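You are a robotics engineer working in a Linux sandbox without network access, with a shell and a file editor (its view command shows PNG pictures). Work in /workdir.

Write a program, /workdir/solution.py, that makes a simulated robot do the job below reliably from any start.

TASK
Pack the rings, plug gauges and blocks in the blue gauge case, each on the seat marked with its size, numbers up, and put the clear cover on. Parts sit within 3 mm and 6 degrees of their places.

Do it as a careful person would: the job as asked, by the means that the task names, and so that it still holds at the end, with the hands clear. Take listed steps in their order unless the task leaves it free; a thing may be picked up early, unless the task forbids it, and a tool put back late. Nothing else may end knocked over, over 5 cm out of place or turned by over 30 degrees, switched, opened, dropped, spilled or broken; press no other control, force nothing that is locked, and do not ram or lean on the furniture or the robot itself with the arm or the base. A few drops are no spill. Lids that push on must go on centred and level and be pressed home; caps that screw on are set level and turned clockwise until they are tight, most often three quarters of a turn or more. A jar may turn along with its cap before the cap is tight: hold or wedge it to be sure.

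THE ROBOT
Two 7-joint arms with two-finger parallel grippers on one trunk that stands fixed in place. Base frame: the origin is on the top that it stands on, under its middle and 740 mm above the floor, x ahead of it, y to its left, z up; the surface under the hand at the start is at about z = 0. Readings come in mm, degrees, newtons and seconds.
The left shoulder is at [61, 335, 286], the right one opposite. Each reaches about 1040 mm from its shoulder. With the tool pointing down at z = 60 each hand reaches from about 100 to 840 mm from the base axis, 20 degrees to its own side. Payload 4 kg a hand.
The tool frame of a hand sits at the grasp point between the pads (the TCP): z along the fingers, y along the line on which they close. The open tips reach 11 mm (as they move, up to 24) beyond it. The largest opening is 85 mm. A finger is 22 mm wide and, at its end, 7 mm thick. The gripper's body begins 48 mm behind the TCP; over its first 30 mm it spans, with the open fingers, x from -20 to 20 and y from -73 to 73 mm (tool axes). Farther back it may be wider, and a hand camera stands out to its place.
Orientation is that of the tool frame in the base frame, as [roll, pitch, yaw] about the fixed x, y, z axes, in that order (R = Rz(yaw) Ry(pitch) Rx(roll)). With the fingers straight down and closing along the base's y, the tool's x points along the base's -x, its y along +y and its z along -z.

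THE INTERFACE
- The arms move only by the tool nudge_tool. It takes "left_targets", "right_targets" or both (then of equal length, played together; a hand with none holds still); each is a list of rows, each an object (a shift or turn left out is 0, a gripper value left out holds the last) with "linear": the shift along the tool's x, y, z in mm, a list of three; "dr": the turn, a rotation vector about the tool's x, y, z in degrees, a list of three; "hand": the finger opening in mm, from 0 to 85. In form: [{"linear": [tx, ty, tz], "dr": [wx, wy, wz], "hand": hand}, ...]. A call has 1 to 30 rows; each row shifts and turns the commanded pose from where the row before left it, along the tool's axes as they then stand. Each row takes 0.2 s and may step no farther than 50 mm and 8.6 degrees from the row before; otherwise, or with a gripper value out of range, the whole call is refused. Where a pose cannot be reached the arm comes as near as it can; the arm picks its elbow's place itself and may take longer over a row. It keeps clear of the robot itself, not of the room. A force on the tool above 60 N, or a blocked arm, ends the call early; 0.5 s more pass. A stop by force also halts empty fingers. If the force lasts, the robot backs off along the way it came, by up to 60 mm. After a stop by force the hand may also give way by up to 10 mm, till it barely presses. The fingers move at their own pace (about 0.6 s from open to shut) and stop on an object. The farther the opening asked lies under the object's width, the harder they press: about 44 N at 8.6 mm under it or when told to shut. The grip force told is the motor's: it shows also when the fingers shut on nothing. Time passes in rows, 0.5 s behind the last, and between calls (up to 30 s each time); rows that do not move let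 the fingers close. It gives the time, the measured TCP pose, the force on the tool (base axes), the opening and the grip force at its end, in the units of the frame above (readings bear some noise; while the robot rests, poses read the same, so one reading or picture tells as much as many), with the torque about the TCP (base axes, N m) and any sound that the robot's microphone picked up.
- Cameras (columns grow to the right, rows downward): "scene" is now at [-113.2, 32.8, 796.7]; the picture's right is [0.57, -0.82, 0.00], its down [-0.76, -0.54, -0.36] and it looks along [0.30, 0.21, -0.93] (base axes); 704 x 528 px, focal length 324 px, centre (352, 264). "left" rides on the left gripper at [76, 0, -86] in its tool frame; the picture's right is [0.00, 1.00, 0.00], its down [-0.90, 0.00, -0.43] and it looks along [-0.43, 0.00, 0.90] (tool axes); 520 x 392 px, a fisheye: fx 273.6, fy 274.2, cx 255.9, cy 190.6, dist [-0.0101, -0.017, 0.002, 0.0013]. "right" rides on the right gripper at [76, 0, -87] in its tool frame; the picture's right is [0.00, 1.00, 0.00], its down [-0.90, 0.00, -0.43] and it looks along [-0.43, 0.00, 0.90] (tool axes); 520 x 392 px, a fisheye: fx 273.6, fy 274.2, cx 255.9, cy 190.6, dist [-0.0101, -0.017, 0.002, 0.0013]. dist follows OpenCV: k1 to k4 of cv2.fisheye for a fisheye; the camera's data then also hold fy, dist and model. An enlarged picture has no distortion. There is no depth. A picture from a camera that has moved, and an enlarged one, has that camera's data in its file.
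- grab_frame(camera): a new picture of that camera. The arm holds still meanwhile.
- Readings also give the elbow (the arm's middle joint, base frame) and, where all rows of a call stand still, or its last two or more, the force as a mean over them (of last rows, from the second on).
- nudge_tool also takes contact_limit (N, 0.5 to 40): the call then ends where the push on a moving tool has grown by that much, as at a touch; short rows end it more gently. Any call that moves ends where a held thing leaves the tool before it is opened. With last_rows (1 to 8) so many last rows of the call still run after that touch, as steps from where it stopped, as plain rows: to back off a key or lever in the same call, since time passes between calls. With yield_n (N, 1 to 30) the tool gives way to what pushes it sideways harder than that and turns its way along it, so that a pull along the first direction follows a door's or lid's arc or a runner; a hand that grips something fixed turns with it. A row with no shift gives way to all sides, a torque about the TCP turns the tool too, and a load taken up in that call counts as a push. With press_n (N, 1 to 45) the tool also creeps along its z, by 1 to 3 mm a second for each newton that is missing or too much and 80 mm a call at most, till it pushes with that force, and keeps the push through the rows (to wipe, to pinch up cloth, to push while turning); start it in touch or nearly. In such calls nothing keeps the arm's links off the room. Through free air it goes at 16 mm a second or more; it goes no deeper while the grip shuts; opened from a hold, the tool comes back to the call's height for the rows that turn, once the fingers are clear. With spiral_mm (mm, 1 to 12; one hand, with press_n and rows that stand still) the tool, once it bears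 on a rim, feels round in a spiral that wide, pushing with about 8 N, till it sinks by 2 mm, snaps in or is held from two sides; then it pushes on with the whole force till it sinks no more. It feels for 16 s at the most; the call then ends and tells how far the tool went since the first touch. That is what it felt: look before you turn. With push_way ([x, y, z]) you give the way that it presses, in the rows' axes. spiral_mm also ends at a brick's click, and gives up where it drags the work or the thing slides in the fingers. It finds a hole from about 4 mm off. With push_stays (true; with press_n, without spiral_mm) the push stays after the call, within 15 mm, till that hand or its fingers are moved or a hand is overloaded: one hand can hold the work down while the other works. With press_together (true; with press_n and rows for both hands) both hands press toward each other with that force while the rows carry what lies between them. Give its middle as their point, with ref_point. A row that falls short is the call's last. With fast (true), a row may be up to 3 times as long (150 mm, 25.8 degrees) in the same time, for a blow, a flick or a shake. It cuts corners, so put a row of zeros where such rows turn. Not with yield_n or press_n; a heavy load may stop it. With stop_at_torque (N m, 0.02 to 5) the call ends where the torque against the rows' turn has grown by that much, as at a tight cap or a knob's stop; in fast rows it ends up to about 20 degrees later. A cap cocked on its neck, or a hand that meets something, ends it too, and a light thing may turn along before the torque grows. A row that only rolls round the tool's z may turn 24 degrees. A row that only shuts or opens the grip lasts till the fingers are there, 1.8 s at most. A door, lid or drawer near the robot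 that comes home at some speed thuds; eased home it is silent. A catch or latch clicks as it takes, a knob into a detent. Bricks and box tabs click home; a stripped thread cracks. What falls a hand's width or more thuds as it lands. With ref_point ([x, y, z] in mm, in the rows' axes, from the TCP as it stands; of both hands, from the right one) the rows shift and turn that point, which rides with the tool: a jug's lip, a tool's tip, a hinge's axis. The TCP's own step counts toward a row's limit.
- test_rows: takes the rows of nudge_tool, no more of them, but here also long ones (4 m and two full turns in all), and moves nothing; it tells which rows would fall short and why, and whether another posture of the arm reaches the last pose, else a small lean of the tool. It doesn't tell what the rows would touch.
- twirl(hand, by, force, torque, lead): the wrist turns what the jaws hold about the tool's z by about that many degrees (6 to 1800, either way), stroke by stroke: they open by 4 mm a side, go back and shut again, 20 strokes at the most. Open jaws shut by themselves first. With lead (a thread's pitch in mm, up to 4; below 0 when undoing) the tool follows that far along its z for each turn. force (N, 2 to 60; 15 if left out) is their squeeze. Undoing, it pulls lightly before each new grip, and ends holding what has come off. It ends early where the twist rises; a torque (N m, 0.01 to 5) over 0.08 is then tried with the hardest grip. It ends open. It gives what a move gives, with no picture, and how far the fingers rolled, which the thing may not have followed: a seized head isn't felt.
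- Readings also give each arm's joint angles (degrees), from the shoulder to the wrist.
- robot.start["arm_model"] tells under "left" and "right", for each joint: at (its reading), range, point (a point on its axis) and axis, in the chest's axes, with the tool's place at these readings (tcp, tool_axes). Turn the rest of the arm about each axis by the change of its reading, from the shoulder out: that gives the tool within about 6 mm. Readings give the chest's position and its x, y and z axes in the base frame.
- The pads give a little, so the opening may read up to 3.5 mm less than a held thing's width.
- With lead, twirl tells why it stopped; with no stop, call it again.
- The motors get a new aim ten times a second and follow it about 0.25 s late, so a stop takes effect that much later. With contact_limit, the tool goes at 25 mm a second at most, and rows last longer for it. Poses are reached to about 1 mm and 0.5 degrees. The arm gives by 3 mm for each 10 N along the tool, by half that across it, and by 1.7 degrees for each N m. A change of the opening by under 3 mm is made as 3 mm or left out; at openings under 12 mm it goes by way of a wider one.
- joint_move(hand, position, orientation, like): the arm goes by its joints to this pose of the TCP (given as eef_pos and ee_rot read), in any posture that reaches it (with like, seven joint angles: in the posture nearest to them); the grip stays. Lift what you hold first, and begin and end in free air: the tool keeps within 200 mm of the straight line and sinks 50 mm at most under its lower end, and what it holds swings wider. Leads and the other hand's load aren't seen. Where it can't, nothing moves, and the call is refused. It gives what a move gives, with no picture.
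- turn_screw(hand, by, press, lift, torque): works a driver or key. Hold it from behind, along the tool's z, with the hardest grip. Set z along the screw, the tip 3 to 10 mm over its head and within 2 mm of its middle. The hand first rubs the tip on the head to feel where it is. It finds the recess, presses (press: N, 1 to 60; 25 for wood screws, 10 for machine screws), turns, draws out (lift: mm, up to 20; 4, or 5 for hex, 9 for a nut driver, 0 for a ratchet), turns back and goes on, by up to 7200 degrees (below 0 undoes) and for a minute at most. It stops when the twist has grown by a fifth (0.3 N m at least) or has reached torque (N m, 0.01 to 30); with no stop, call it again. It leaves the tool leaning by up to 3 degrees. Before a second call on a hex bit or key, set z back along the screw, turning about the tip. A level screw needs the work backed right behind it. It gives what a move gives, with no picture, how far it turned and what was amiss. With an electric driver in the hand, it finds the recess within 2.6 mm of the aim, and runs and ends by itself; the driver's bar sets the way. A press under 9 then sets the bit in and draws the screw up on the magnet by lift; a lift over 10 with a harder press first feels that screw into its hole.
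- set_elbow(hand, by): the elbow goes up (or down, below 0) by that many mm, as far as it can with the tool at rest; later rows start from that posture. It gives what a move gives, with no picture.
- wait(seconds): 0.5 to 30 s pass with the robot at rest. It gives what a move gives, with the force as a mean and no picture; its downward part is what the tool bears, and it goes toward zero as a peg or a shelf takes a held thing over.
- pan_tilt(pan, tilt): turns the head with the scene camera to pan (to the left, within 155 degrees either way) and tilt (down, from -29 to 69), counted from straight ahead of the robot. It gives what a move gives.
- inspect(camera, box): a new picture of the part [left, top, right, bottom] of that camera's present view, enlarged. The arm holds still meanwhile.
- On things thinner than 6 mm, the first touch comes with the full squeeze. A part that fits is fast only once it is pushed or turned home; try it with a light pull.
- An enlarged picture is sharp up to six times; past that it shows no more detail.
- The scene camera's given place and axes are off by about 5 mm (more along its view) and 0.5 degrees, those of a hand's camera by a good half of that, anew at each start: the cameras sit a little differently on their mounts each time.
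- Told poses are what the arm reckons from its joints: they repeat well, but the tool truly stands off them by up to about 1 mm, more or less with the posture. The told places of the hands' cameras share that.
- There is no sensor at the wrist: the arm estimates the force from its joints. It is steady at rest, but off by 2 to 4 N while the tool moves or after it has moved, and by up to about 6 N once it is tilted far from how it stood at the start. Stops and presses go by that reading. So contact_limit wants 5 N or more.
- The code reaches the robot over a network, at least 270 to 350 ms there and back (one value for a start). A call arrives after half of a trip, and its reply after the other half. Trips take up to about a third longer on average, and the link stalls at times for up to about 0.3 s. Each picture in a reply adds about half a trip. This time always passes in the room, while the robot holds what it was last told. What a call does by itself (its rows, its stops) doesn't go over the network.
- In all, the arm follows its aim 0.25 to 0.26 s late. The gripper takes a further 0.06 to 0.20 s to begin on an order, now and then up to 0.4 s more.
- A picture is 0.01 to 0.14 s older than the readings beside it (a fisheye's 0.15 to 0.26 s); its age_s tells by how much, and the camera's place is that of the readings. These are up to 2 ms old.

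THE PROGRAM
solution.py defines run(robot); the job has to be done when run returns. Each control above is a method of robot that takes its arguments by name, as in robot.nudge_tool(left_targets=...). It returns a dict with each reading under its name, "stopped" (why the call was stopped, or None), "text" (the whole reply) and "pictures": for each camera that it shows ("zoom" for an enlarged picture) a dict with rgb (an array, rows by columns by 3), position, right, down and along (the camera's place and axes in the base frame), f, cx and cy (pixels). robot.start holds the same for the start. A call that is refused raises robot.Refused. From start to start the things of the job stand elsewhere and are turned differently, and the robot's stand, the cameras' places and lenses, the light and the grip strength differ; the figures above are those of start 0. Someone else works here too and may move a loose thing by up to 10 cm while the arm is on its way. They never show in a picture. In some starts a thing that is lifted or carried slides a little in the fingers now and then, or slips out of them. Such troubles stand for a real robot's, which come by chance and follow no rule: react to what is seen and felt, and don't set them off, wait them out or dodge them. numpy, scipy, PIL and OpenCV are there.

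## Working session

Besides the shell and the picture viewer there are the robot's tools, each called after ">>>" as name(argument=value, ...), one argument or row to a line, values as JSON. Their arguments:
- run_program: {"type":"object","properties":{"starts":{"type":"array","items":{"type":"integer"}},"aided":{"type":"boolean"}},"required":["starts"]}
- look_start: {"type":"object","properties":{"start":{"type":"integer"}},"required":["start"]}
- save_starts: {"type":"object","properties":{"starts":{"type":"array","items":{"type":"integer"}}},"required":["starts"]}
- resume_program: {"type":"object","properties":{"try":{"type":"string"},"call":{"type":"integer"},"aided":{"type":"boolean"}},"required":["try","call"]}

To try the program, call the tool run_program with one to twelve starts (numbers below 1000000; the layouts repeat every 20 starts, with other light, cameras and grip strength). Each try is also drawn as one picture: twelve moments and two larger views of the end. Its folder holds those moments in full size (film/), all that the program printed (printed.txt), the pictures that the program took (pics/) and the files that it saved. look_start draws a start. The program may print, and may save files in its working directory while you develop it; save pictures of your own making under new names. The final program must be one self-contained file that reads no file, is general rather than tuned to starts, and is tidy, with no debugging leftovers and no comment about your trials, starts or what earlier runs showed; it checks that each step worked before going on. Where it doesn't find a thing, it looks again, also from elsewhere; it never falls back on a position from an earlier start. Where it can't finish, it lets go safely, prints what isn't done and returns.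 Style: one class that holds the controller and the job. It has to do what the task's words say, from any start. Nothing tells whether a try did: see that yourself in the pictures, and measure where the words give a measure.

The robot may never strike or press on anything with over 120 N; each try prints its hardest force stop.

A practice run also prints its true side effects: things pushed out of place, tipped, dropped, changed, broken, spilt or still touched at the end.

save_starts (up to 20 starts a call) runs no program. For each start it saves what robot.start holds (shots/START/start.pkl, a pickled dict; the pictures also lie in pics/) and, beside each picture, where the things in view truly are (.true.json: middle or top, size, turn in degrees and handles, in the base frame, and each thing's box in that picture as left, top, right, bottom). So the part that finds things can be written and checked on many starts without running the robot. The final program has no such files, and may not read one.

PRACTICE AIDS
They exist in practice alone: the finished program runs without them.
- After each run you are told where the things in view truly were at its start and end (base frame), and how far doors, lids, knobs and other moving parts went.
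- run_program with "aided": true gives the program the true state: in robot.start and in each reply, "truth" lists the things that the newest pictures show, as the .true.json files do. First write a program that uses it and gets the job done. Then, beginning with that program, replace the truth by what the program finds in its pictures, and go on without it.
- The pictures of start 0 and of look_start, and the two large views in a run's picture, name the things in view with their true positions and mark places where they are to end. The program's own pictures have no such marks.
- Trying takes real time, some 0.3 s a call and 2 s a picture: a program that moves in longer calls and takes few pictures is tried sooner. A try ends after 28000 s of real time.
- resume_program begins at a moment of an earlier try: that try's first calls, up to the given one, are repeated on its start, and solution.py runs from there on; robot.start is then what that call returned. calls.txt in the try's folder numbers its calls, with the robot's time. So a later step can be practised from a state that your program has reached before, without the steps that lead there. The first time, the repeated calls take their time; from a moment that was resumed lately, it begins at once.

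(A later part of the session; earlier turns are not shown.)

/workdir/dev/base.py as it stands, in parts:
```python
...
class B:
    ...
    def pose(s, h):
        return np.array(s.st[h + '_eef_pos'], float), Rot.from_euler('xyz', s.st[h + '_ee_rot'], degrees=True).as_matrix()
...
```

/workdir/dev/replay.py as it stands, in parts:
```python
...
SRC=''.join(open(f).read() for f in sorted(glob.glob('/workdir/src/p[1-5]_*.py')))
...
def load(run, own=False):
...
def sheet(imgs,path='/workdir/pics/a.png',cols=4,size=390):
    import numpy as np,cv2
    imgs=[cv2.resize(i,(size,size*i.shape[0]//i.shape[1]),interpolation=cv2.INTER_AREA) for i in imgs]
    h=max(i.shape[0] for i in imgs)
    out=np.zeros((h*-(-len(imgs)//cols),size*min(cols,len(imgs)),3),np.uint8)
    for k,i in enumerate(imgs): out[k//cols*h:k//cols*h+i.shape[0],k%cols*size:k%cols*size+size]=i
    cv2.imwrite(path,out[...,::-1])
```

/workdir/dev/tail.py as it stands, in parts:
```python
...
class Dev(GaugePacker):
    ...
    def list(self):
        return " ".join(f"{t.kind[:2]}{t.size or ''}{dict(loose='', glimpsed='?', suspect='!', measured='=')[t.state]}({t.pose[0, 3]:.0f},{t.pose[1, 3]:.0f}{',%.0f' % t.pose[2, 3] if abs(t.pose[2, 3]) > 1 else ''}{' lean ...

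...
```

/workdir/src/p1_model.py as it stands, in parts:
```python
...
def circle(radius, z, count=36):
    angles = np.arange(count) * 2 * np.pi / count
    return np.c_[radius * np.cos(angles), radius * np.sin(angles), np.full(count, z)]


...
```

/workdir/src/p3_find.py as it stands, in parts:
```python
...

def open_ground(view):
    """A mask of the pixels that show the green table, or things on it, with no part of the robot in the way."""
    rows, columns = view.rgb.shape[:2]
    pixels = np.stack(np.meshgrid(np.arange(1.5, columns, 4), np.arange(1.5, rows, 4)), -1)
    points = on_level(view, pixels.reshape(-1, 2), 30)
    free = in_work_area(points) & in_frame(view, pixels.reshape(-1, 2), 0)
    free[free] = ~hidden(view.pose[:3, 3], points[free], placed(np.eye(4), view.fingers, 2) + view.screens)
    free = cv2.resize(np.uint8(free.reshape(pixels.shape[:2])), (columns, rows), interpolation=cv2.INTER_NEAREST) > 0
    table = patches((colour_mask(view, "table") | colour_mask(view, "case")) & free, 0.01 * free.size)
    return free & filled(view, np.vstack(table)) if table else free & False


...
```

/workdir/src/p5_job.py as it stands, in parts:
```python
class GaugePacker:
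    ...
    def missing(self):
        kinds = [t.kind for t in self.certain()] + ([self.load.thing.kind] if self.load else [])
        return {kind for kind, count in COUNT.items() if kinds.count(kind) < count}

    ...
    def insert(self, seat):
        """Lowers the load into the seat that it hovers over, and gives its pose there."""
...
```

```bash
cd /workdir && sed -n 420,865p src/p5_job.py
```

```text
    def shows_number(self, thing):
        """Whether the working hand's camera sees print on the ring or block where its number belongs."""
        view = self.close_up(apply(thing.pose, corners_of(thing.kind, thing.size)))
        return inkiness(self.view_for(thing, view), thing) > 0.2

    def find_number(self, thing):
        """Turns the entry of a ring or block so that its z is toward its number: beneath it, if none is to be seen."""
        for pose in turnovers(thing):
            thing.pose, face = pose, point_of(pose, z=HEIGHT[thing.kind])
            if lean(pose) < 125 and self.vantage(face, 130, self.mounts, facing=pose[:3, 2]) and self.shows_number(thing):
                return

    def pin_down(self, thing):
        """Measures from three sides how a thing lies that may have fallen, or finds that it is not there."""
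        views, viewpoints, point = [], [], middle_of(thing)
        for distance in (170, 130, 130):
            view = self.good_look(point, distance, viewpoints)
            if view:
                self.take_stock(view)
                views.append(view)
                viewpoints.append(self.tool())
                point = triangulate(views, thing.kind, self.certain(), point)
        self.forget(thing)
        sizes = {"plug": (None, 20), "cover": (None,)}.get(thing.kind) or self.free_sizes(thing.kind)
        views, supports = [self.view_for(thing, view) for view in views], [TABLE] + shapes(self.certain(), 0)
        found = however_it_lies(views, thing.kind, sizes, point, supports) if views else None
        if not found or found.score < 0.6 or found.seen < 90:
            self.dismissed.append((thing.kind, point))
            return
        if abs(bottom_of(found)) < 3:
            found.pose[2, 3] -= bottom_of(found)
        if thing.state == "suspect" and thing.kind == "plug" and grip_width("plug", thing.size) == grip_width("plug", found.size):
            found.size = thing.size
        found.doubt, found.setbacks = 1.5, thing.setbacks
        self.current = found
        self.things = [t for t in self.things if t.kind != found.kind or norm(middle_of(t) - middle_of(found)) > 14] + [found]
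        if found.kind in ("ring", "block"):
            self.find_number(found)
        if found.kind == "cover" or found.size in self.free_sizes(found.kind):
            offsets = [apart(found.pose, seat) for seat in likenesses(found.kind, self.seat_of(found))]
            if lean(found.pose) < 1 and any(distance < 2.5 and angle < 8 for distance, angle in offsets):
                found.state = "packed"

    # ------------------------------------------------------------ planning

    def seat_of(self, thing):
        if thing.kind == "cover":
            return self.case().pose @ shift(z=BASE_TOP)
        sizes = self.free_sizes(thing.kind)
        return self.case().pose @ shift(*SEATS[thing.kind, thing.size if thing.size in sizes else sizes[0]])

    def free_spots(self, thing, attitude):
        """Poses in that attitude for the thing at two clear places on the table that both arms reach with ease."""
        x, y = np.meshgrid(np.arange(220, 580, 20), np.arange(-300, 301, 20))
        spots, obstacles = np.c_[x.ravel(), y.ravel(), np.full(x.size, 10.0)], self.obstacles(thing)
        room = clearance(spots, obstacles, 190 if thing.kind == "cover" else 100)
        merit = room - 0.08 * norm(spots[:, :2] - [390, 0], axis=1)
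        first = spots[merit.argmax()]
        second = spots[np.where(norm(spots - first, axis=1) > 120, merit, -np.inf).argmax()]
        poses = np.array([shift(*spot[:2]) @ turn(z=yaw) @ attitude for spot in (first, second) for yaw in range(0, 360, 15)])
        poses = poses[poses[:, 0, 2] < 0.1]  # a part on its side is hard to take again if its top points away
        gaps = clearance(apply(poses, skin_of(thing)), obstacles, 15).min(1)
        return poses[gaps == gaps.max()]

    def effort(self, hand, joints):
        """A small cost for the time that it takes to get that arm into these postures."""
        return abs(joints - self.joints(hand)).max(1) / 250 + 1.5 * (self.hand not in (None, hand)) + (hand not in self.mounts)

    def reach_cost(self, hand, ways, obstacles):
        costs, joints = arm_cost(self.arms[hand], ways, obstacles)
        for other, pose in self.barred:
            if other == hand:
                alike = norm(rotation_vector(inv(pose) @ ways[:, 0]), axis=1) < 12
                costs[alike & (norm(ways[:, 0, :3, 3] - pose[:3, 3], axis=1) < 20)] = np.inf
        return costs, joints

    def pick_options(self, thing, grip):
        """For each hand: the cost of each way to take the thing with this grip, with the joints and the opening."""
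        obstacles = self.obstacles(thing)
        if thing.state == "measured":  # it may lie against other things, and the cover over the packed parts
            others = [t for t in self.things if t is not thing and (thing.kind, t.state) != ("cover", "packed")]
            obstacles = TRUNK + placed(np.eye(4), shapes(others), -2)
        ways = (grip.poses @ grip.pose)[:, None] @ np.array([shift(z=-d) for d in (0, 20, CLOSE_BY, 90, STAND_OFF)])
        openings = grip.width + np.array([18, 9])
        costs = np.array([hand_cost(ways, opening, obstacles, [TABLE]) for opening in openings]) + [[0], [0.7]]
        lifts = shift(z=lift_of(thing)) @ ways[:, :4] @ inv(grip.pose)
        gaps = clearance(apply(lifts, skin_of(thing)), obstacles, 15).min((1, 2))
        resting = clearance(apply(thing.pose, skin_of(thing)), obstacles, 15).min()
        common = costs.min(0) + np.where(gaps < min(4, resting - 1), np.inf, 0)
        options = {}
        for hand in HANDS if np.isfinite(common).any() else ():
            reach, joints = self.reach_cost(hand, ways, obstacles)
            there = np.array([self.is_near(hand, pose) for pose in ways[:, -1]])
            total = common + reach + np.where(there, 0, 0.8 + self.effort(hand, joints))
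            if np.isfinite(total).any():
                options[hand] = total, joints, openings[costs.argmin(0)]
        return options

    def place_options(self, thing, goals, grip_pose, width, hand):
        """The cost of setting the thing down in each of these poses with that hand, and its joints at the hover."""
        obstacles, ground = self.obstacles(thing), [TABLE]
        if bottom_of(changed(thing, pose=goals[0])) > 5:
            case = shapes([self.case()], 0)
            posts = [s for s in case[2:] if norm((s.pose - goals[0])[:2, 3]) > 5]
            obstacles, ground = self.obstacles(thing, self.case()) + posts, ground + case[:2]
        ways = np.array([shift(z=height) for height in (0, 20, 45, HOVER)]) @ (goals @ grip_pose)[:, None]
        reach, joints = self.reach_cost(hand, ways, obstacles)
        return hand_cost(ways, width + 10, obstacles, ground) + reach, joints

    def best_plan(self, thing, grips, goals, limit):
        """The cheapest way to bring the thing to one of the goals, with grips that cost no more than the limit."""
        plans = []
        for grip in grips:
            if grip.cost > min([plan.cost for plan in plans], default=limit) or len(plans) > 15:
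                break
            if clearance(apply(grip.pose, self.cargo(grip.width + 9)), solids_of(thing.kind, thing.size), 10).min() < 2:
                continue
            for hand, (costs, joints, openings) in self.pick_options(thing, grip).items():
                end_costs, end_joints = self.place_options(thing, goals, grip.pose, grip.width, hand)
                totals = grip.cost + costs[:, None] + end_costs + abs(joints[:, None, 6] - end_joints[:, 6]) / 400
                pick, place = np.unravel_index(totals.argmin(), totals.shape)
                if np.isfinite(totals.min()):
                    plans.append(Record(cost=totals.min(), hand=hand, grip=grip, pose=grip.poses[pick], joints=joints[pick],
                                        opening=openings[pick], goal=goals[place]))
        return min(plans, key=lambda plan: plan.cost, default=None)

    def courses(self, thing):
        """Grips for the thing and poses to bring it to, the most useful first, each with whether these are its seat."""
        if stands_on_table(thing) if thing.kind == "cover" else lean(thing.pose) < 1:
            yield seating_grips(thing), likenesses(thing.kind, self.seat_of(thing)), True
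        if thing.kind == "cover" or lean(thing.pose) < 1:
            yield seating_grips(thing), self.free_spots(thing, np.eye(4)), False
        for attitude in attitudes(thing) if thing.kind in PARTS else ():
            if lean(attitude) < lean(thing.pose) + 45:
                yield turning_grips(thing, attitude), self.free_spots(thing, attitude), False

    def plan(self, thing):
        """How to get the thing to its seat, or else to lie so that this is easier; None if there is no way."""
        for grips, goals, direct in self.courses(thing):
            for _ in range(8):
                plan = self.best_plan(thing, grips, goals, 4 if direct else np.inf)
                if plan is None:
                    break
                plan.direct = direct
                if self.hand not in (None, plan.hand) or all(
                        self.can_reach(plan.hand, pose @ plan.grip.pose, plan.opening) for pose in (plan.pose, plan.goal)):
                    return plan
        return None

    # ------------------------------------------------------------ taking

    def follow(self, thing, view):
        """The thing as the view shows it, even if it has been moved."""
        before = list(self.things)
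        self.take_stock(view)
        if not among(thing, self.things):
            fresh = [t for t in self.all_of(thing.kind, "loose") if not among(t, before)]
            if not fresh:
                raise RuntimeError(f"the {thing.kind} is no longer where it was")
            self.current = thing = min(fresh, key=lambda t: norm(middle_of(t) - middle_of(thing)))
        if settle(self.view_for(thing, view), thing, 6).score < 0.5:
            raise RuntimeError(f"the {thing.kind} does not lie as it seemed to")
        return thing

    def identify(self, thing):
        """Looks at the number of an upright part; tells whether the thing is fit to be taken."""
        if thing.kind == "cover" or lean(thing.pose) > 1:
            return True
        if thing.kind == "plug":
            thing.size = self.read_number(thing)
        elif thing.state == "loose" and not self.shows_number(thing):
            raise RuntimeError(f"the {thing.kind} shows no number on top")
        sizes = self.free_sizes(thing.kind)
        if thing.kind == "plug" and len(sizes) == 1:
            thing.size = sizes[0]
        return thing.size in sizes

    def line_up(self, thing):
        """Brings a hand to stand off from the thing, checks what and where it is, and gives the plan for it."""
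        checked, viewpoints = False, []
        for _ in range(10):
            plan = self.plan(thing)
            if plan is None:
                view = self.good_look(middle_of(thing), 170, viewpoints) if len(viewpoints) < 2 else None
                if view is None:
                    raise RuntimeError(f"no arm can take the {thing.kind} where it is")
                viewpoints.append(self.tool())
                thing, checked = self.follow(thing, view), False
                continue
            if self.hand != plan.hand or plan.hand not in self.mounts:
                self.use(plan.hand)
                if plan.hand not in self.mounts:
                    self.calibrate()
                checked = False
                continue
            tool = plan.pose @ plan.grip.pose
            stand_off = tool @ shift(z=-STAND_OFF)
            if checked and self.is_near(self.hand, stand_off):
                return thing, plan
            checked = False
            if self.travel(stand_off, plan.joints, plan.opening, [tool]):
                thing = self.follow(thing, self.look())
                checked = self.identify(thing)
            if not checked:
                self.barred.append((self.hand, tool))
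        raise RuntimeError(f"could not line up on the {thing.kind}")

    def take(self, thing):
        """Grips and lifts the thing; tells whether it can go straight to its seat."""
        thing, plan = self.line_up(thing)
        thing.pose = plan.pose
        tool = plan.pose @ plan.grip.pose
        self.glide([tool @ shift(z=-STAND_OFF), tool @ shift(z=-CLOSE_BY)], plan.opening)
        seen = settle(self.view_for(thing, self.look()), thing, 6)
        if seen.score < 0.5 or apart(seen.pose, thing.pose)[0] > 5:
            raise RuntimeError(f"the {thing.kind} has moved")
        thing.pose = seen.pose
        tool = seen.pose @ plan.grip.pose
        self.glide([tool @ shift(z=8 - CLOSE_BY)])
        if not self.feel(tool, 9):
            raise RuntimeError(f"the fingers met something on their way round the {thing.kind}")
        self.set_fingers(0)
        if not -4.5 < self.opening() - plan.grip.width < 2:
            raise RuntimeError(f"the fingers did not close on the {thing.kind}")
        self.forget(thing)
        self.load = Record(thing=thing, hand=self.hand, width=plan.grip.width, pose=inv(self.tool()) @ thing.pose)
        self.load.pose[1, 3] = inv(plan.grip.pose)[1, 3]  # the pads have centred it
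        lifted = shift(z=lift_of(thing)) @ self.aims[self.hand]
        self.glide([lifted, lifted @ shift(z=-60)], step=25)
        return plan.direct

    # ------------------------------------------------------------ setting down

    def carry(self, goals):
        """Brings the load to hover over one of the goals and gives that one, or None if the arm cannot do it."""
        grip = inv(self.load.pose)
        for _ in range(5):
            costs, joints = self.place_options(self.load.thing, goals, grip, self.load.width, self.hand)
            best = (costs + self.effort(self.hand, joints)).argmin()
            if not np.isfinite(costs[best]):
                break
            tool = goals[best] @ grip
            if self.travel(shift(z=HOVER) @ tool, joints[best], onward=[tool]):
                return goals[best]
            self.barred.append((self.hand, tool))
        return None

    def check_load(self, view):
        """Finds how the load sits in the fingers now: they give sideways, and it may have slid or swung."""
        tool, view = self.tool(), self.view_for(self.load.thing, view)
        thing, axes = changed(self.load.thing, pose=tool @ self.load.pose), turn(z=heading(tool))
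        swing = 1.0 if thing.kind == "cover" else LOCKED
        seen = fit([view], thing, [0.4, 1.5, 0.7, swing, swing, swing], 3, axes)
        for spread in ([0.4, 1.5, 8, swing, swing, swing], [2, 1.5, 4, swing, 6, swing]):
            if seen.score < 0.7:
                other = fit([view], thing, spread, 12, axes)
                seen = other if other.score > max(0.6, seen.score + 0.15) else seen
        if seen.score > 0.4:
            self.load.pose = inv(tool) @ seen.pose
        return seen

    def locate_case(self, view):
        """The case's pose as the view shows it."""
        case = self.case()
        spread = 1 + case.doubt
        seen = fit([self.view_for(case, view)], case, [spread, spread, 0.5, LOCKED, LOCKED, spread / 4], 2 * spread)
        if seen.score < 0.6 and seen.seen > 20:
            case.doubt = 20
            raise RuntimeError("the case has been moved")
        self.move_case(seen.pose, 0.5)
        return seen.pose

    def aim_at(self, seat):
        """From a new picture: the tool's pose when the load sits at that seat, given in the case's frame."""
        view = self.look()
        self.check_load(view)
        return self.locate_case(view) @ seat @ inv(self.load.pose)

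    def insert(self, seat):
        """Lowers the load into the seat that it hovers over, and gives its pose there."""
        kind, seat = self.load.thing.kind, inv(self.case().pose) @ seat
        depth, home = ENGAGEMENT[kind], shift(z=-4 if kind == "cover" else -1.5)
        hover = self.aims[self.hand]
        for attempt in range(5):
            if attempt:
                self.glide([shift(z=(hover - self.aims[self.hand])[2, 3]) @ self.aims[self.hand]], step=25)
            tool = self.aim_at(seat)
            self.glide([shift(z=depth + 30) @ tool], step=25)
            self.glide([shift(z=depth + 5) @ tool], step=13)
            tool = self.aim_at(seat)
            lag = self.aims[self.hand] @ inv(self.tool())
            probe = turn(z=90 * attempt) @ shift(x=0.9 * bool(attempt)) @ turn(z=-90 * attempt)
            self.play(steps_along(self.aims[self.hand], [probe @ lag @ shift(z=depth + 3) @ tool], 13, 4))
            for force in (10, 20):
                self.feel(shift(z=(home @ tool - self.tool())[2, 3]) @ self.aims[self.hand], force, 3)
                sunk = depth - (self.tool() - tool)[2, 3]
                if sunk > depth - 2:
                    return self.case().pose @ seat
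                if sunk < 0.5:
                    break
        raise RuntimeError(f"the {kind} does not go into its seat")

    def let_go(self, pose, state):
        """Opens the fingers round the load, which rests at that pose, and draws the hand up."""
        thing, width, self.load = self.load.thing, self.load.width, None
        thing.pose, thing.state, thing.doubt = pose, state, 1.5
        self.things.append(thing)
        self.set_fingers(width + 10)
        self.glide([shift(z=HOVER) @ self.aims[self.hand]], step=25)
        return thing

    def set_aside(self):
        """Sets the load on a clear place of the table, as nearly upright as the grip allows."""
        thing = self.load.thing
        spots = (self.carry(self.free_spots(thing, attitude)) for attitude in attitudes(thing))
        spot = next((spot for spot in spots if spot is not None), None)
        if spot is None:
            raise RuntimeError(f"found no place to set the {thing.kind} down")
        if lean(spot) < 1:
            self.check_load(self.look())
        tool = spot @ inv(self.load.pose)
        self.glide([shift(z=15) @ tool], step=25)
        self.feel(shift(z=-3) @ tool, 8, 3)
        self.let_go(spot, "loose" if lean(spot) < 1 else "measured")

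    def pack(self, thing):
        """Takes the thing to its seat, or at least nearer to it."""
        direct = self.take(thing)
        thing = self.load.thing
        seat = self.carry(likenesses(thing.kind, self.seat_of(thing))) if direct else None
        if seat is None:
            self.set_aside()
            return
        self.let_go(self.insert(seat), "suspect")
        if not self.shows_seated(self.look(), thing):
            raise RuntimeError(f"the {thing.kind} does not sit in its seat")
        thing.state, self.barred = "packed", []

    def shows_seated(self, view, thing):
        seen = fit([self.view_for(thing, view)], thing, [3, 3, 0.5, LOCKED, LOCKED, 2], 5)
        return seen.score > 0.5 and apart(seen.pose, thing.pose)[0] < 2.8

    def check_seats(self):
        """Looks into the case from up to three sides, till it has seen each part in its seat; tells whether it has."""
        unsure, viewpoints = self.in_state("packed"), []
        while unsure and len(viewpoints) < 3:
            if not self.vantage(point_of(self.case().pose, z=INSERT_TOP), 170, self.mounts, viewpoints):
                raise RuntimeError("no hand can look into the case")
            viewpoints.append(self.tool())
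            view = self.look()
            self.locate_case(view)
            unsure = [t for t in unsure if not self.shows_seated(view, t)]
        for thing in unsure:
            thing.state = "suspect"
        return not unsure

    # ------------------------------------------------------------ the job

    def to_do(self):
        """The things that are next in line: the parts, and the cover once every seat is filled."""
        kinds = [kind for kind in PARTS if self.free_sizes(kind)] or ["cover"]
        waiting = [t for t in self.things if t.state in UNSURE or (t.kind in kinds and t.state != "packed")]
        states, shoulder = (*UNSURE, "measured", "loose"), (60, 330 * SIDE.get(self.hand, 0))
        return sorted(waiting if self.all_of("case") else [], key=lambda t: (
            t.setbacks // 2, states.index(t.state), (*PARTS, "cover").index(t.kind), norm(t.pose[:2, 3] - shoulder)))

    def next_thing(self):
        """The thing to deal with next, after a search if something has gone missing; None if there is none."""
        missing = self.missing()
        self.things = [t for t in self.things if t.state not in UNSURE or t.kind in missing]
        if not self.in_state(*UNSURE) and (missing - self.not_found or not self.to_do()):
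            self.survey()
            self.search()
            if not self.in_state(*UNSURE):
                self.not_found = self.missing()
        return next(iter(self.to_do()), None)

    def recover(self):
        """After a setback: notes where a lost load fell, frees the hand, backs it off and looks again."""
        if self.has_slipped():
            lost, hand, self.load = self.load.thing, self.load.hand, None
            lost.pose, lost.state, lost.doubt = shift(*point_of(self.tool(hand), z=15)[:2]), "suspect", 20
            self.things.append(lost)
        if self.hand is None:
            return
        if not self.load:
            self.set_fingers(np.clip(self.opening() + 8, 30, 85))
        aim, height = self.aims[self.hand], self.tool()[2, 3]
        if height < 170:
            self.glide([shift(z=190 - height) @ aim if self.load else aim @ shift(z=height - 190)], step=25)
        if not self.load:
            self.take_stock(self.look())
        if any(case.doubt >= 20 for case in self.all_of("case")):
            self.survey()

    def step(self):
        """Deals with one thing; tells whether there may be more to do."""
        if self.load:
            self.use(self.load.hand)
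            self.set_aside()
        self.current = None
        thing = self.current = self.next_thing()
        if thing is None:
            return False
        if thing.state in UNSURE:
            self.pin_down(thing)
        elif thing.kind != "cover" or not stands_on_table(thing) or self.check_seats():
            self.pack(thing)
        return not self.all_of("cover", "packed")

    def withdraw(self):
        """Lowers whatever is still held till it rests, lets go of it and takes the hand away."""
        if self.load and not self.has_slipped():
            self.use(self.load.hand)
            self.feel(shift(z=-self.tool()[2, 3]) @ self.aims[self.hand], 8)
            self.let_go(self.tool() @ self.load.pose, "suspect")
        self.load = None
        if self.hand:
            self.park()

    def run(self):
        troubled = False
        for _ in range(70):
            try:
                if troubled:
                    self.recover()
                troubled = False
                if not self.step():
                    break
            except (RuntimeError, self.robot.Refused) as setback:
                print(f"Trying again: {setback}.")
                troubled = True
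                if self.current and self.current.state != "packed":
                    self.current.state = "suspect"
                    self.current.setbacks += 1
        try:
            self.withdraw()
        except (RuntimeError, self.robot.Refused) as setback:
            print(f"The hand stays where it is: {setback}.")
        left = [f"{kind} {size}" for kind in PARTS for size in self.free_sizes(kind)]
        left += [] if self.all_of("cover", "packed") else ["the cover"]
        print("Not done: " + ", ".join(left) if left else "All gauges are packed and the cover is on.")


def run(robot):
    GaugePacker(robot).run()
```

```bash
cd /workdir && cat dev/tail.py dev/exp_drop.py dev/replay.py dev/dg.sh dev/dh.sh dev/pic.py; ls runs | tail -30
```

```text
# ======================= development logging =======================
import pickle, time, traceback


def brief(pose):
    return f"{np.round(pose[:3, 3], 1).tolist()} r{np.round(rotation_vector(pose), 1).tolist()}"


class Dev(GaugePacker):
    def __init__(self, robot):
        super().__init__(robot)
        self.log, self.truth, self.file = [], [], open("dev.txt", "w")
        JOB[:] = [self]
        self.keep("start", {}, robot.start)

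    def say(self, *a):
        print(f"[{len(self.log) - 1} {self.readings['clock']:.0f}s]", *a, file=self.file, flush=True)

    def keep(self, name, args, reply):
        slim = dict(reply)
        slim["pictures"] = {k: {a: b for a, b in p.items() if a != "rgb"} for k, p in (reply.get("pictures") or {}).items()}
        self.log.append((name, args, slim))

    def call(self, name, **a):
        try:
            r = super().call(name, **a)
        except self.robot.Refused as e:
            self.log.append((name, a, str(e)))
            self.say("REFUSED", name, e)
            raise
        self.keep(name, a, r)
        if r.get("truth"):
            self.truth = r["truth"]
            if self.load and name == "nudge_tool":
                self.watch()
        if r.get("stopped"):
            self.say("  stopped:", r["stopped"][8:70], np.round(self.tool()[:3, 3], 1))
        if name == "test_rows" and "every row" not in r["text"]:
            self.say("  test:", r["text"][:230].replace("\n", " "))
        if name == "joint_move":
            self.say("  joint_move", np.round(a["like"]), np.round(self.joints()))
        if "sound" in r.get("text", "").lower() or "thud" in r.get("text", ""):
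            self.say("  SOUND", [l for l in r["text"].split("\n") if "ound" in l or "thud" in l])
        return r

    def watch(self):
        t = self.nearest(self.load.thing, self.tool() @ self.load.pose)
        if t:
            now = np.r_[apply(inv(self.tool()), [t["centre"]])[0], t["tilt"]]
            old = getattr(self.load, "true", now)
            if norm(now[:3] - old[:3]) > 2.2 or abs(now[3] - old[3]) > 2:
                self.say("  TRUE SLIDE", np.round(now - old, 1), "w", self.opening(), t["centre"], t["tilt"], t["yaw"], "tool", np.round(self.tool()[:3, 3]))
                old = now
            self.load.true = old

    def nearest(self, thing, pose):
        name = {"ring": "setting ring", "plug": "plug gauge", "block": "length block", "cover": "dust cover", "case": "gauge case"}[thing.kind]
        mid = point_of(pose, z={"case": 24}.get(thing.kind) or HEIGHT[thing.kind] / 2)
        return min((t for t in self.truth if t["name"] == name), key=lambda t: norm(t["centre"] - mid), default=None)

    def true_of(self, thing, pose):
        name = {"ring": "setting ring", "plug": "plug gauge", "block": "length block", "cover": "dust cover", "case": "gauge case"}[thing.kind]
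        mid = point_of(pose, z={"case": 24}.get(thing.kind) or HEIGHT[thing.kind] / 2)
        c = [t for t in self.truth if t["name"] == name]
        if not c:
            return ""
        t = min(c, key=lambda t: norm(t["centre"] - mid))
        return f"TRUE-EST {np.round(t['centre'] - mid, 1).tolist()} tilt {t['tilt']} (est {lean(pose):.1f})" + (
            f" dyaw {(t['yaw'] - heading(pose) + 90) % 180 - 90:.1f}" if thing.kind in ("block", "cover", "case") else "")

    def list(self):
        return " ".join(f"{t.kind[:2]}{t.size or ''}{dict(loose='', glimpsed='?', suspect='!', measured='=')[t.state]}({t.pose[0, 3]:.0f},{t.pose[1, 3]:.0f}{',%.0f' % t.pose[2, 3] if abs(t.pose[2, 3]) > 1 else ''}{' lean%.0f' % lean(t.pose) if lean(t.pose) > 1 else ''})" for t in self.things if t.state != "packed")

    def survey(self):
        super().survey(); self.say("survey", self.list())

    def search(self):
        n = len(self.log); super().search()
        if len(self.log) > n: self.say("search", self.list())

    def pin_down(self, thing):
        self.say("== PIN", thing.kind, thing.size, thing.state, np.round(middle_of(thing)))
        super().pin_down(thing)
        t = self.current
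        self.say("  PINNED " + (f"{t.kind} {t.size} {t.state} s{t.score:.2f} n{t.seen} {np.round(t.pose[:3, 3])} {self.true_of(t, t.pose)}" if t is not thing else "dismissed; " + self.list()))

    def shows_number(self, thing):
        r = super().shows_number(thing)
        if not r or thing.state != "loose": self.say("  number", r, f"lean {lean(thing.pose):.0f}")
        return r

    def set_aside(self):
        t = self.load.thing
        super().set_aside(); self.look()
        self.say("  ASIDE", t.state, np.round(t.pose[:3, 3]), self.true_of(t, t.pose))

    def routes(self, goal, joints, opening, raised):
        if raised: self.say("  raised", raised)
        return super().routes(goal, joints, opening, raised)

    def calibrate(self):
        super().calibrate(); self.say("calibrated", self.hand, brief(self.mounts[self.hand]), "case", brief(self.case().pose), list(self.numbers))

    def line_up(self, thing):
        self.say("==", thing.kind, thing.size, thing.state, np.round(thing.pose[:3, 3]))
        thing, p = super().line_up(thing)
        self.say(f"lined up {thing.kind} {thing.size} {p.hand} tilt {180 - lean(p.pose @ p.grip.pose):.0f}>{180 - lean(p.goal @ p.grip.pose):.0f} w{p.grip.width} to {lean(p.goal):.0f} cost {p.cost:.1f} direct {p.direct}", np.round(thing.pose[:3, 3], 1), self.true_of(thing, thing.pose), np.round(self.joints()))
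        return thing, p

    def read_number(self, plug):
        r = super().read_number(plug); self.say("  read", r); return r

    def plan(self, thing):
        r = super().plan(thing)
        if r is None: self.say("  NO PLAN", thing.kind, thing.doubt)
        return r

    def check_load(self, view):
        old = self.load.pose.copy()
        r = super().check_load(view)
        now = inv(self.tool()) @ r.pose
        self.say(f"  held s{r.score:.2f} n{r.seen} w{self.opening():.1f} d", np.round((now - old)[:3, 3], 1), np.round(rotation_vector(now @ inv(old)), 1), self.true_of(r, r.pose))
        return r

    def insert(self, seat):
        r = super().insert(seat)
        self.say("  inserted; foot-seat", np.round((self.tool() @ self.load.pose)[:3, 3] - r[:3, 3], 1), "seat shift", np.round(r[:3, 3] - seat[:3, 3], 1), "F", self.readings[self.hand + "_wrist_force"])
        return r

    def pack(self, thing):
        super().pack(thing)
        t = self.things[-1]
        if t.state == "packed": self.say("  done", t.kind, t.size, self.true_of(t, t.pose))

    def step(self):
        try:
            return super().step()
        except RuntimeError as e:
            self.say("SETBACK", e); raise

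    def recover(self):
        super().recover(); self.say("recovered", self.list())
        self.count = getattr(self, "count", 0) + 1
        if self.count >= MOST_SETBACKS: raise ValueError("too many setbacks")


MOST_SETBACKS = 14
plain_fit = fit


def fit(views, thing, *a, **k):
    import sys
    r = plain_fit(views, thing, *a, **k)
    f = sys._getframe(1)
    who = f.f_code.co_name if f.f_code.co_name != "settle" else f.f_back.f_code.co_name
    if who in ("locate_case", "shows_seated", "take", "follow") and JOB:
        JOB[0].say(f"  fit {who} {r.kind} s{r.score:.2f} n{r.seen} labels {(r.marks[0][:, 6] > 1).sum() // 2} moved", brief(inv(thing.pose) @ r.pose))
    return r


JOB = []
plain_ink = inkiness


def inkiness(view, thing):
    r = plain_ink(view, thing)
    JOB[0].say(f"  fit ink {thing.kind} {r:.2f}")
    return r


plain_lies = however_it_lies


def however_it_lies(views, *a):
    r = plain_lies(views, *a)
    JOB[0].say(f"  lies s{r.score:.2f} n{r.seen} lean {lean(r.pose):.0f} bottom {bottom_of(r):.1f}")
    return r


def run(robot):
    job, t0 = KLASS(robot), time.time()
    try:
        job.run()
    except Exception:
        job.say(traceback.format_exc()); print(traceback.format_exc()[-150:])
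    job.say(f"end; real {time.time() - t0:.0f}s cpu {time.process_time():.0f}s")
    pickle.dump(job.log, open("log.pkl", "wb"))


KLASS = Dev


# ======================= experiment: drop parts in transit, let the recovery run =======================
class Drop(Dev):
    def __init__(self, robot):
        super().__init__(robot)
        self.rng = np.random.default_rng(int(abs(robot.start["left_eef_pos"][0]) * 10) + SEED)
        self.armed, self.tried = False, set()

    def carry(self, goals):
        key = self.load.thing.kind, self.load.thing.size
        self.armed = key not in self.tried and self.rng.random() < ODDS[key[0]]
        self.tried.add(key)
        return super().carry(goals)

    def play(self, poses, opening=None, **options):
        if not (self.armed and self.load and len(poses) > 3):
            return super().play(poses, opening, **options)
        self.armed = False
        rows = rows_of(self.aims[self.hand], poses, None)[:30]
        k = int(self.rng.choice([self.rng.integers(0, len(rows) - 1), max(0, len(rows) - self.rng.integers(3, 6))]))
        for row in rows[k:]:
            row["hand"] = float(self.load.width + 8)
        self.call("nudge_tool", **{self.hand + "_targets": rows[:k + 3]})
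        self.aims[self.hand] = self.tool()
        self.say("DROP", self.load.thing.kind, self.load.thing.size, np.round(self.tool()[:3, 3]))
        self.load.width = 200
        self.check_grip()


KLASS, MOST_SETBACKS, SEED = Drop, 22, 0
ODDS = dict(block=0.7, plug=0.4, ring=0.5, cover=0.5)
"""replay(run, upto) -> job object driven by a logged run; fits are recorded in FITS as (call, views, result)"""
import glob,pickle,os,sys
SRC=''.join(open(f).read() for f in sorted(glob.glob('/workdir/src/p[1-5]_*.py')))
class End(BaseException): pass
def load(run, own=False):
    d=f'/workdir/runs/{run}'
    G={}
    exec(compile(open(d+'/solution.py').read() if own else SRC+open('/workdir/dev/tail.py').read(),'sol','exec'),G)
    import cv2
    log=pickle.load(open(d+'/log.pkl','rb'))
    files=sorted(f for f in glob.glob(d+'/pics/*.png') if not os.path.basename(f).startswith('000'))
    k=0
    for i,(n,a,r) in enumerate(log):
        if isinstance(r,str): continue
        for c,p in r['pictures'].items():
            if i==0: p['file']=f'{d}/pics/000_{c}.png'
            else: p['file']=files[k]; k+=1
    class R:
        class Refused(Exception): pass
        def __init__(s): s.i=0; s.start=s.full(log[0][2]); s.upto=len(log)-1
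        def full(s,r):
            r=dict(r); r['pictures']={c:{**p,'rgb':cv2.imread(p['file'])[...,::-1]} for c,p in r['pictures'].items()}; return r
        def __getattr__(s,name):
            def f(**a):
                s.i+=1
                if s.i>s.upto: raise End('end')
                if log[s.i][0]!=name: raise End(f'diverged at {s.i}: {name} vs {log[s.i][0]}')
                if isinstance(log[s.i][2],str): raise s.Refused(log[s.i][2])
                return s.full(log[s.i][2])
            return f
    return G,R(),log
def replay(run,upto=None,own=False,since=0):
    os.chdir('/tmp'); G,r,log=load(run,own)
    if upto: r.upto=upto
    fits=[]; fit0=G['fit']
    def fit(views,thing,*a,**k):
        out=fit0(views,thing,*a,**k)
        if r.i>=since: fits.append((r.i,views,thing,out,a,sys._getframe(1).f_code.co_name+'<'+sys._getframe(2).f_code.co_name))
        return out
    G['fit']=fit
    job=G['Dev'](r)
    try: job.run()
    except (End,ValueError) as e: print(e)
    G['fit']=fit0
    return G,job,fits,log
def show(G,view,res,zoom=3,size=130,k=0):
    import numpy as np,cv2
    m=res.marks[k]; px=G['project'](view,G['apply'](res.pose,m[:,:3])); e=G['misses'](view,m,res.pose)
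    allpx=G['silhouette'](view,res); c=(allpx.max(0)+allpx.min(0))/2
    if res.kind in('case','cover'): zoom,size,c=1,520,np.array([260,196])
    M=np.array([[zoom,0,zoom*(size/2-c[0])],[0,zoom,zoom*(size/2-c[1])]],float)
    img=cv2.warpAffine(np.clip(view.rgb,0,255).astype(np.uint8),M,(int(zoom*size),)*2,flags=cv2.INTER_CUBIC)
    for p,mm,ee in zip(px,m,e):
        a=M@np.r_[p,1]; b=M@np.r_[p-ee*mm[3:5],1]
        cv2.circle(img,tuple(np.int32(a)),1,(255,0,255) if mm[6] else (0,0,255),-1)
        if mm[6] and abs(ee)>0.8: cv2.line(img,tuple(np.int32(a)),tuple(np.int32(b)),(255,255,0),1)
    cv2.putText(img,f'{res.kind}{res.size} s{res.score:.2f} n{res.seen}',(4,14),0,0.5,(255,255,0),1)
    return img
def sheet(imgs,path='/workdir/pics/a.png',cols=4,size=390):
    import numpy as np,cv2
    imgs=[cv2.resize(i,(size,size*i.shape[0]//i.shape[1]),interpolation=cv2.INTER_AREA) for i in imgs]
    h=max(i.shape[0] for i in imgs)
    out=np.zeros((h*-(-len(imgs)//cols),size*min(cols,len(imgs)),3),np.uint8)
    for k,i in enumerate(imgs): out[k//cols*h:k//cols*h+i.shape[0],k%cols*size:k%cols*size+size]=i
    cv2.imwrite(path,out[...,::-1])
#!/bin/bash
grep -vE "fit |held |  test:|REFUSED|raised|inserted|  read |stopped: in row . \(.* hand\): the force|calibrated|joint_move|\] == [a-z]|TRUE SLIDE" runs/$1/dev.txt | sed -E 's/TRUE-EST/T-E/; s/ \[ *-?[0-9]+\. [^]]*\]$/&/; s/  +/ /g; s/dismissed;.*/dismissed/; s/(lined up.*direct [A-Za-z]+).*/\1/; s/ [0-9]+s\]/]/' | awk '{ if ($2=="recovered"||$2=="survey"||$2=="search") { o=$1" "$2; for(i=3;i<=NF;i++) if ($i ~ /[?!=]/) o=o" "$i; print o } else print }' | cut -c1-${2:-130}
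#!/bin/bash
dev/dg.sh $1 | tr '\n' '|' | sed 's/|\[[0-9]*\] PINNED dismissed/ X/g; s/|\[[0-9]*\] lies/ lies/g' | tr '|' '\n' | grep -vE "glimpsed.* X$|direct True$|\] done|survey|search|SOUND|SETBACK the [a-z]* slipped" | sed -E 's/ [a-z]+[0-9]*\?\([^)]*\)//g' | cut -c1-125
"""pic.py RUN:call[:x0,y0,size] ... -> sheet of the pictures that those calls returned"""
import sys; from replay import *
import numpy as np,cv2
imgs=[]; logs={}
for a in sys.argv[1:]:
    run,call,*crop=a.split(':')
    if run not in logs: logs[run]=load(run,True)[2]
    log=logs[run]; i=int(call)
    while isinstance(log[i][2],str) or not log[i][2]['pictures']: i+=1
    c,p=list(log[i][2]['pictures'].items())[0]; im=cv2.imread(p['file'])[...,::-1]
    if crop: x,y,s=map(int,crop[0].split(',')); im=im[y:y+s*3//4,x:x+s]
    im=cv2.resize(im,(520,520*im.shape[0]//im.shape[1]),interpolation=cv2.INTER_CUBIC)[:400]
    cv2.putText(im,f'{run[4:]} {i} {c}',(4,16),0,0.6,(255,255,0),2); imgs.append(im)
sheet(imgs,cols=3,size=520)
014_start10
014_start11
014_start16
014_start17
014_start18
014_start7
015_start0
015_start1
015_start12
015_start13
015_start14
015_start15
015_start19
015_start3
015_start4
015_start6
015_start8
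015_start9
016_start10
016_start11
016_start15
016_start19
016_start3
016_start6
017_start12
017_start21
017_start23
017_start26
017_start29
017_start37
```

```bash
cd /workdir && for s in 12 21 23 29 37 26; do echo "== $s"; grep -E "== PIN|PINNED|DROP" runs/017_start$s/dev.txt | sed -E 's/dismissed;.*/X/; s/ [0-9]+s\]/]/; s/TRUE-EST.*//; s/  +/ /g' | tr '\n' ' ' | sed 's/\[[0-9]*\] PINNED/->/g; s/== PIN//g; s/glimpsed/?/g; s/suspect/!/g; s/\. / /g; s/\.\]/]/g' | cut -c1-1500; echo; done
```

```text
== 12
[45] DROP block 40 [257 94 128] [48]  block 40 ? [280 -5 20] -> X [58]  plug 12 ? [277 117 51] -> plug 20 measured s0.78 n270 [297 63 10]  [104] DROP block 55 [400 34 118] [124]  block 40 ? [ 305 -103 20] -> X [133]  block 40 ? [ 89 -291 20] -> X [133]  block 40 ? [48 10 20] -> X [133]  block 40 ? [276 -7 20] -> X [142]  block 40 ? [ 90 -299 20] -> X [142]  block 40 ? [ 41 -21 20] -> X [142]  block 40 ? [ 305 -111 20] -> X [151]  block 40 ? [ 35 -30 20] -> X [151]  block 40 ? [ 89 289 20] -> X [151]  block 40 ? [624 274 20] -> X [174]  block 40 ? [101 313 20] -> X [174]  block 40 ? [141 193 20] -> X [184]  block 40 ? [-25 184 20] -> X [193]  block 40 ? [ 40 286 20] -> X [193]  block 40 ? [ 10 335 20] -> X [193]  block 40 ? [-149 366 20] -> X [202]  block 40 ? [ 13 333 20] -> X [202]  block 40 ? [239 135 20] -> block 40 measured s0.97 n270 [263 68 0]  [258]  block 55 ? [ 305 -106 20] -> X [267]  block 55 ! [409 -26 20] -> block 55 measured s0.97 n270 [401 -31 10]  [373] DROP plug 17 [170 277 160] [376]  plug 17 ! [167 276 51] -> plug 17 measured s0.72 n261 [139 279 36]  [499]  ring 25 ? [ 354 -459 8] -> X [508]  ring 25 ? [29 -1 8] -> X [508]  ring 25 ? [151 49 8] -> X [517]  ring 25 ? [ 303 -463 8] -> X [526]  ring 25 ? [39 11 8] -> X [526]  ring 30 ! [275 -13 8] -> ring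 30 measured s0.91 n270 [278 -13 0]  [578] DROP ring 25 [278 236 370] [580]  ring 25 ! [280 241 8] -> X [589]  ring 25 ? [148 39 8] -> X [598]  ring 25 ? [ 94 324 8] -> X [598]  plug 17 ! [159 325 44] -> plug 

== 21
[38] DROP block 40 [240 31 127] [41]  block 40 ? [ 74 285 20] -> X [41]  block 40 ? [ 44 -19 20] -> X [41]  block 40 ? [358 537 20] -> X [51]  block 40 ? [ 97 364 20] -> X [51]  block 40 ? [203 387 20] -> X [61]  block 40 ? [104 337 20] -> X [61]  block 40 ? [ 90 155 20] -> X [70]  block 40 ? [ 70 286 20] -> X [70]  block 40 ? [265 356 20] -> X [80]  block 40 ? [103 314 20] -> X [80]  block 40 ? [ 88 152 20] -> X [89]  block 40 ? [ 36 290 20] -> X [89]  block 40 ? [144 167 20] -> X [98]  block 40 ? [ 72 123 20] -> X [107]  block 40 ? [229 466 20] -> X [116]  block 40 ? [ 87 371 20] -> X [116]  block 40 ? [255 357 20] -> X [125]  block 40 ? [-146 403 20] -> X [134]  block 40 ? [ 14 345 20] -> X [134]  block 40 ? [-156 261 20] -> X [149]  block 40 ? [ 17 343 20] -> X [149]  block 40 ? [293 278 20] -> X [158]  block 40 ? [307 336 20] -> X [167]  block 40 ? [-144 156 20] -> X [177]  block 40 ? [ 29 294 20] -> X [177]  block 40 ? [-177 376 20] -> X [187]  block 40 ? [316 434 20] -> X [198]  block 40 ? [226 320 20] -> X [207]  block 40 ? [255 361 20] -> X [216]  block 40 ? [237 468 20] -> X [225]  block 40 ? [194 349 20] -> X [234]  block 40 ? [279 444 20] -> X [243]  block 40 ? [-172 484 20] -> X [252]  block 40 ? [340 378 20] -> X [261]  block 40 ? [238 412 20] -> X [270]  block 40 ? [144 102 20] -> X [279]  block 40 ? [-167 344 20] -> X [289]  block 40 ? [280 461 20] -> X [300]  block 40 ? [144 137 20] -> X [309]  block 40 ? [223 473 20] -> X [319]  block 40 ? [145 192 20] -> X 

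== 23
[41] DROP block 55 [325 265 140] [44]  block 40 ? [ 96 304 20] -> X [44]  block 40 ? [344 201 20] -> block 55 measured s0.99 n270 [342 193 36]  [172]  plug 17 ! [325 -40 51] -> plug 17 measured s0.83 n270 [326 -42 8]  [235]  plug 12 ? [354 36 51] -> plug None measured s0.82 n270 [341 -35 9]  [285]  plug 17 ! [340 164 51] -> X [295]  plug 17 ? [ 320 -119 51] -> plug None measured s0.82 n270 [ 358 -176 16]  [318]  plug 17 ? [ 259 -167 51] -> plug None measured s0.85 n270 [ 358 -178 8]  [415] DROP ring 30 [394 299 134] [426]  ring 30 ! [504 275 8] -> ring 30 measured s0.93 n270 [505 275 16]  [472]  ring 20 ? [250 -32 8] -> X [482]  ring 20 ? [19 26 8] -> X [498] DROP ring 20 [ 338 -126 107] [501]  ring 20 ? [ 146 -452 8] -> X [510]  ring 20 ? [ 354 -450 8] -> X [520]  ring 20 ? [32 -5 8] -> X [520]  ring 20 ? [254 -34 8] -> X [530]  ring 20 ? [ 263 -442 8] -> X [539]  ring 20 ? [36 -9 8] -> X [539]  ring 20 ? [ 487 -448 8] -> X [548]  ring 20 ! [ 335 -129 8] -> X [558]  ring 20 ? [255 -24 8] -> X [568]  ring 20 ? [ 469 -447 8] -> X [577]  ring 20 ? [ 539 -455 8] -> X [605]  ring 20 ? [ 80 -454 8] -> X [614]  ring 20 ? [255 -21 8] -> X [624]  ring 20 ? [ 407 -449 8] -> X [633]  ring 20 ? [ 189 -453 8] -> X [642]  ring 20 ? [ 251 -456 8] -> X [651]  ring 20 ! [390 135 8] -> X [660]  ring 20 ? [250 61 8] -> X [670]  ring 20 ? [27 30 8] -> X [695]  ring 20 ? [253 36 8] -> X [705]  ring 30 ! [500 -28 28] -> ring 30 measured s0.81 n270 [507 -20 28]  [729]  ring 30 ! [507 -28 28] -> ri

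== 29
[38] DROP block 55 [320 246 141] [41]  block 40 ? [16 47 20] -> X [41]  block 40 ? [242 228 20] -> block 55 measured s0.96 n270 [289 229 36]  [113] DROP block 40 [320 150 142] [116]  block 40 ? [128 -29 20] -> X [125]  block 40 ? [ 58 -281 20] -> X [125]  block 40 ? [36 22 20] -> X [125]  block 40 ? [351 74 20] -> block 40 measured s0.93 n270 [346 102 36]  [227] DROP plug 17 [268 226 155] [230]  plug 17 ! [268 226 51] -> plug 17 measured s0.96 n240 [284 201 35]  [306] DROP ring 20 [257 76 118] [309]  ring 20 ? [ 122 -503 8] -> X [318]  ring 20 ? [30 9 8] -> X [318]  ring 20 ? [222 18 8] -> ring 20 measured s0.86 n270 [209 37 17]  [392] DROP ring 25 [396 172 134] [395]  ring 25 ? [243 28 8] -> X [404]  ring 25 ? [ 39 -16 8] -> X [404]  ring 25 ? [511 111 8] -> ring 25 measured s0.93 n270 [512 112 16]  [468]  ring 25 ? [257 -22 8] -> X [477]  ring 25 ! [380 -12 25] -> ring 25 measured s0.85 n270 [388 -20 25]  [539]  ring 25 ? [257 -23 8] -> ring 25 measured s0.91 n270 [355 -20 25]  [908]  ring 25 ? [257 -22 8] -> X [917]  ring 25 ? [ 159 -504 8] -> X [926]  ring 25 ? [ 294 -509 8] -> X [935]  ring 25 ? [ 127 -505 8] -> X [944]  ring 25 ? [ 201 -507 8] -> X [953]  ring 25 ? [ 271 -507 8] -> X [962]  ring 25 ? [ 342 -508 8] -> X [971]  ring 25 ? [ 493 -505 8] -> X [980]  ring 25 ? [737 37 8] -> X [990]  ring 25 ? [440 185 8] -> X [999]  ring 25 ? [247 14 8] -> X [1008]  ring 25 ! [380 -12 25] -> ring 25 measured s0.90 n270 [373 -19 25]  

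== 37
[105] DROP block 40 [ 334 -144 143] [108]  block 40 ? [ 111 -334 20] -> X [108]  block 40 ? [ 267 -157 20] -> block 40 measured s0.98 n270 [ 303 -146 46]  [220] DROP block 55 [ 310 -230 141] [223]  block 40 ? [ 96 -299 20] -> X [223]  block 40 ? [ 242 -264 20] -> block 55 measured s0.89 n270 [ 264 -225 43]  [274]  block 40 ? [54 14 20] -> X [274]  block 40 ? [ 536 -443 20] -> X [284]  block 40 ? [ 458 -360 20] -> X [293]  block 40 ? [ 103 -337 20] -> X [293]  block 40 ? [ 38 -19 20] -> X [293]  block 40 ? [ 409 -416 20] -> X [302]  block 40 ? [ 445 -461 20] -> X [311]  block 40 ? [ 372 -465 20] -> X [320]  block 40 ? [ 499 -355 20] -> X [329]  block 40 ? [ 421 -412 20] -> X [338]  block 40 ? [ 493 -464 20] -> X [348]  block 40 ? [ 376 -483 20] -> X [357]  block 40 ? [ 305 -468 20] -> X [366]  block 40 ? [ 408 -200 20] -> X [375]  block 40 ? [ -71 -185 20] -> X [384]  block 40 ? [ 39 -288 20] -> X [384]  block 40 ? [ -88 -471 20] -> X [395]  block 40 ? [ 16 -341 20] -> X [395]  block 40 ? [ -70 -111 20] -> X [408]  block 40 ? [ 42 -280 20] -> X [408]  block 40 ? [ -90 -214 20] -> X [417]  block 40 ? [ 11 -321 20] -> X [417]  block 40 ? [ -89 -509 20] -> X [427]  block 40 ? [ 35 -374 20] -> X [427]  block 40 ? [-105 -159 20] -> X [437]  block 40 ? [ -91 -436 20] -> X [447]  block 40 ? [ 41 -374 20] -> X [447]  block 40 ? [ 17 -32 20] -> X [447]  block 40 ? [ -89 -676 20] -> X [457]  block 40 ? [ -92 -565 20] -> X [466]  block 40 ? [ -92 -626 20] -> X [475]  block 40 ? [ -89 -56

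== 26
[131] DROP plug 12 [219 123 156] [134]  plug 12 ? [206 77 51] -> plug None measured s0.75 n270 [249 34 8]  [179]  plug None ! [459 -24 51] -> plug None measured s0.70 n270 [458 -84 18]  [290] DROP plug 14 [217 175 156] [293]  plug 14 ! [217 175 51] -> plug 14 measured s0.81 n270 [258 154 44]  [332] DROP plug 17 [217 227 155] [335]  plug 14 ? [313 162 51] -> plug None measured s0.85 n270 [308 206 44]  [345]  plug 17 ! [217 227 51] -> plug 17 measured s0.83 n262 [259 154 45]  [457] DROP ring 30 [374 46 108] [514] DROP ring 25 [332 195 139] [517]  ring 25 ? [32 8 8] -> X [517]  ring 25 ? [201 -0 8] -> X [527]  ring 25 ? [41 10 8] -> X [527]  ring 25 ? [ 517 -512 8] -> X [538]  ring 25 ? [ 229 -508 8] -> X [547]  ring 25 ! [332 195 8] -> ring 25 measured s0.66 n205 [335 165 50]  [605]  plug 17 ! [208 158 45] -> plug 17 measured s0.76 n270 [258 154 44]  [622]  plug 17 ! [208 157 44] -> plug 17 measured s0.81 n270 [258 154 45]  [640]  plug 17 ! [208 158 45] -> plug 17 measured s0.80 n270 [258 154 45]  [658]  plug 17 ! [208 157 45] -> plug 17 measured s0.82 n270 [258 155 44]  [676]  plug 17 ! [207 157 44] -> plug 17 measured s0.77 n270 [258 155 49]  [702]  plug 17 ! [208 157 44] -> plug 17 measured s0.80 n270 [265 162 44]  [778] DROP cover None [458 393 187] [780]  cover None ? [307 61 91] -> X [790]  cover None ? [118 24 91] -> X [799]  cover None ? [232 31 91] -> X [809]  cover None ? [100 43 91] -> X [819]  cover None ? [ 97 -12 91] -> X [829]  cover None ? [440 445 91] -> cover 
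```

```bash
cd /workdir && cat > dev/t_glim.py <<'EOF'
"""t_glim.py RUN upto n : sheet of views in which glimpses were noted"""
import sys; sys.path.insert(0,'/workdir/dev')
from replay import *
import numpy as np, cv2, pickle
run,upto=sys.argv[1],int(sys.argv[2])
os.chdir('/tmp'); G,r,log=load(run,True); r.upto=upto
Dev=G['KLASS']; rec=[]
old=Dev.note_glimpses
def ng(self,view):
    before=list(self.things); old(self,view)
    new=[t for t in self.things if not G['among'](t,before)]
    if self.missing()-{'case','stand'}:
        v=G['changed'](view,tones={})
        rec.append((r.i,v,[G['changed'](t,marks=None) for t in before],sorted(self.missing()),[(t.kind,t.pose[:3,3].copy()) for t in new],self.truth))
Dev.note_glimpses=ng
job=Dev(r)
try: job.run()
except (End,ValueError) as e: print(e)
pickle.dump(rec,open(f'/tmp/glim_{run}.pkl','wb')); print(run,len(rec))
EOF
(python3 dev/t_glim.py 017_start21 135 2>&1 | tail -2) & (python3 dev/t_glim.py 017_start37 330 2>&1 | tail -2); wait
(python3 dev/t_glim.py 017_start23 560 2>&1 | tail -2) & (python3 dev/t_glim.py 017_start29 410 2>&1 | tail -2); wait
```

```text
end
017_start21 31
end
017_start37 27
diverged at 88: nudge_tool vs grab_frame
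017_start29 4
diverged at 86: nudge_tool vs inspect
017_start23 5
```

```bash
cd /workdir && cat > dev/v_glim.py <<'EOF'
import sys; sys.path.insert(0,'/workdir/dev')
from replay import *
import numpy as np, cv2, pickle
G={}; exec(SRC,G)
imgs=[]
for run in sys.argv[1:]:
  for i,v,things,missing,new,truth in pickle.load(open(f'/tmp/glim_{run}.pkl','rb')):
    if not new: continue
    im=np.clip(v.rgb,0,255).astype(np.uint8).copy()
    og=G['open_ground'](v); im[~og]=(im[~og]*0.55).astype(np.uint8)
    for kind,p in new:
        px=G['project'](v,np.array([[p[0],p[1],{'block':20,'ring':8,'plug':45,'cover':91}[kind]]]))[0]
        cv2.circle(im,tuple(np.int32(px)),14,(255,0,255),2); cv2.putText(im,f'{p[0]:.0f},{p[1]:.0f}',tuple(np.int32(px)+[10,-10]),0,0.55,(255,255,0),2)
    cv2.putText(im,f'{run[4:]} {i} {missing}',(4,16),0,0.6,(255,255,0),2); imgs.append(im)
print(len(imgs)); sheet(imgs[::max(1,len(imgs)//16)][:16],cols=4,size=400)
EOF
python3 dev/v_glim.py 017_start21 017_start37
```

```text
37
```

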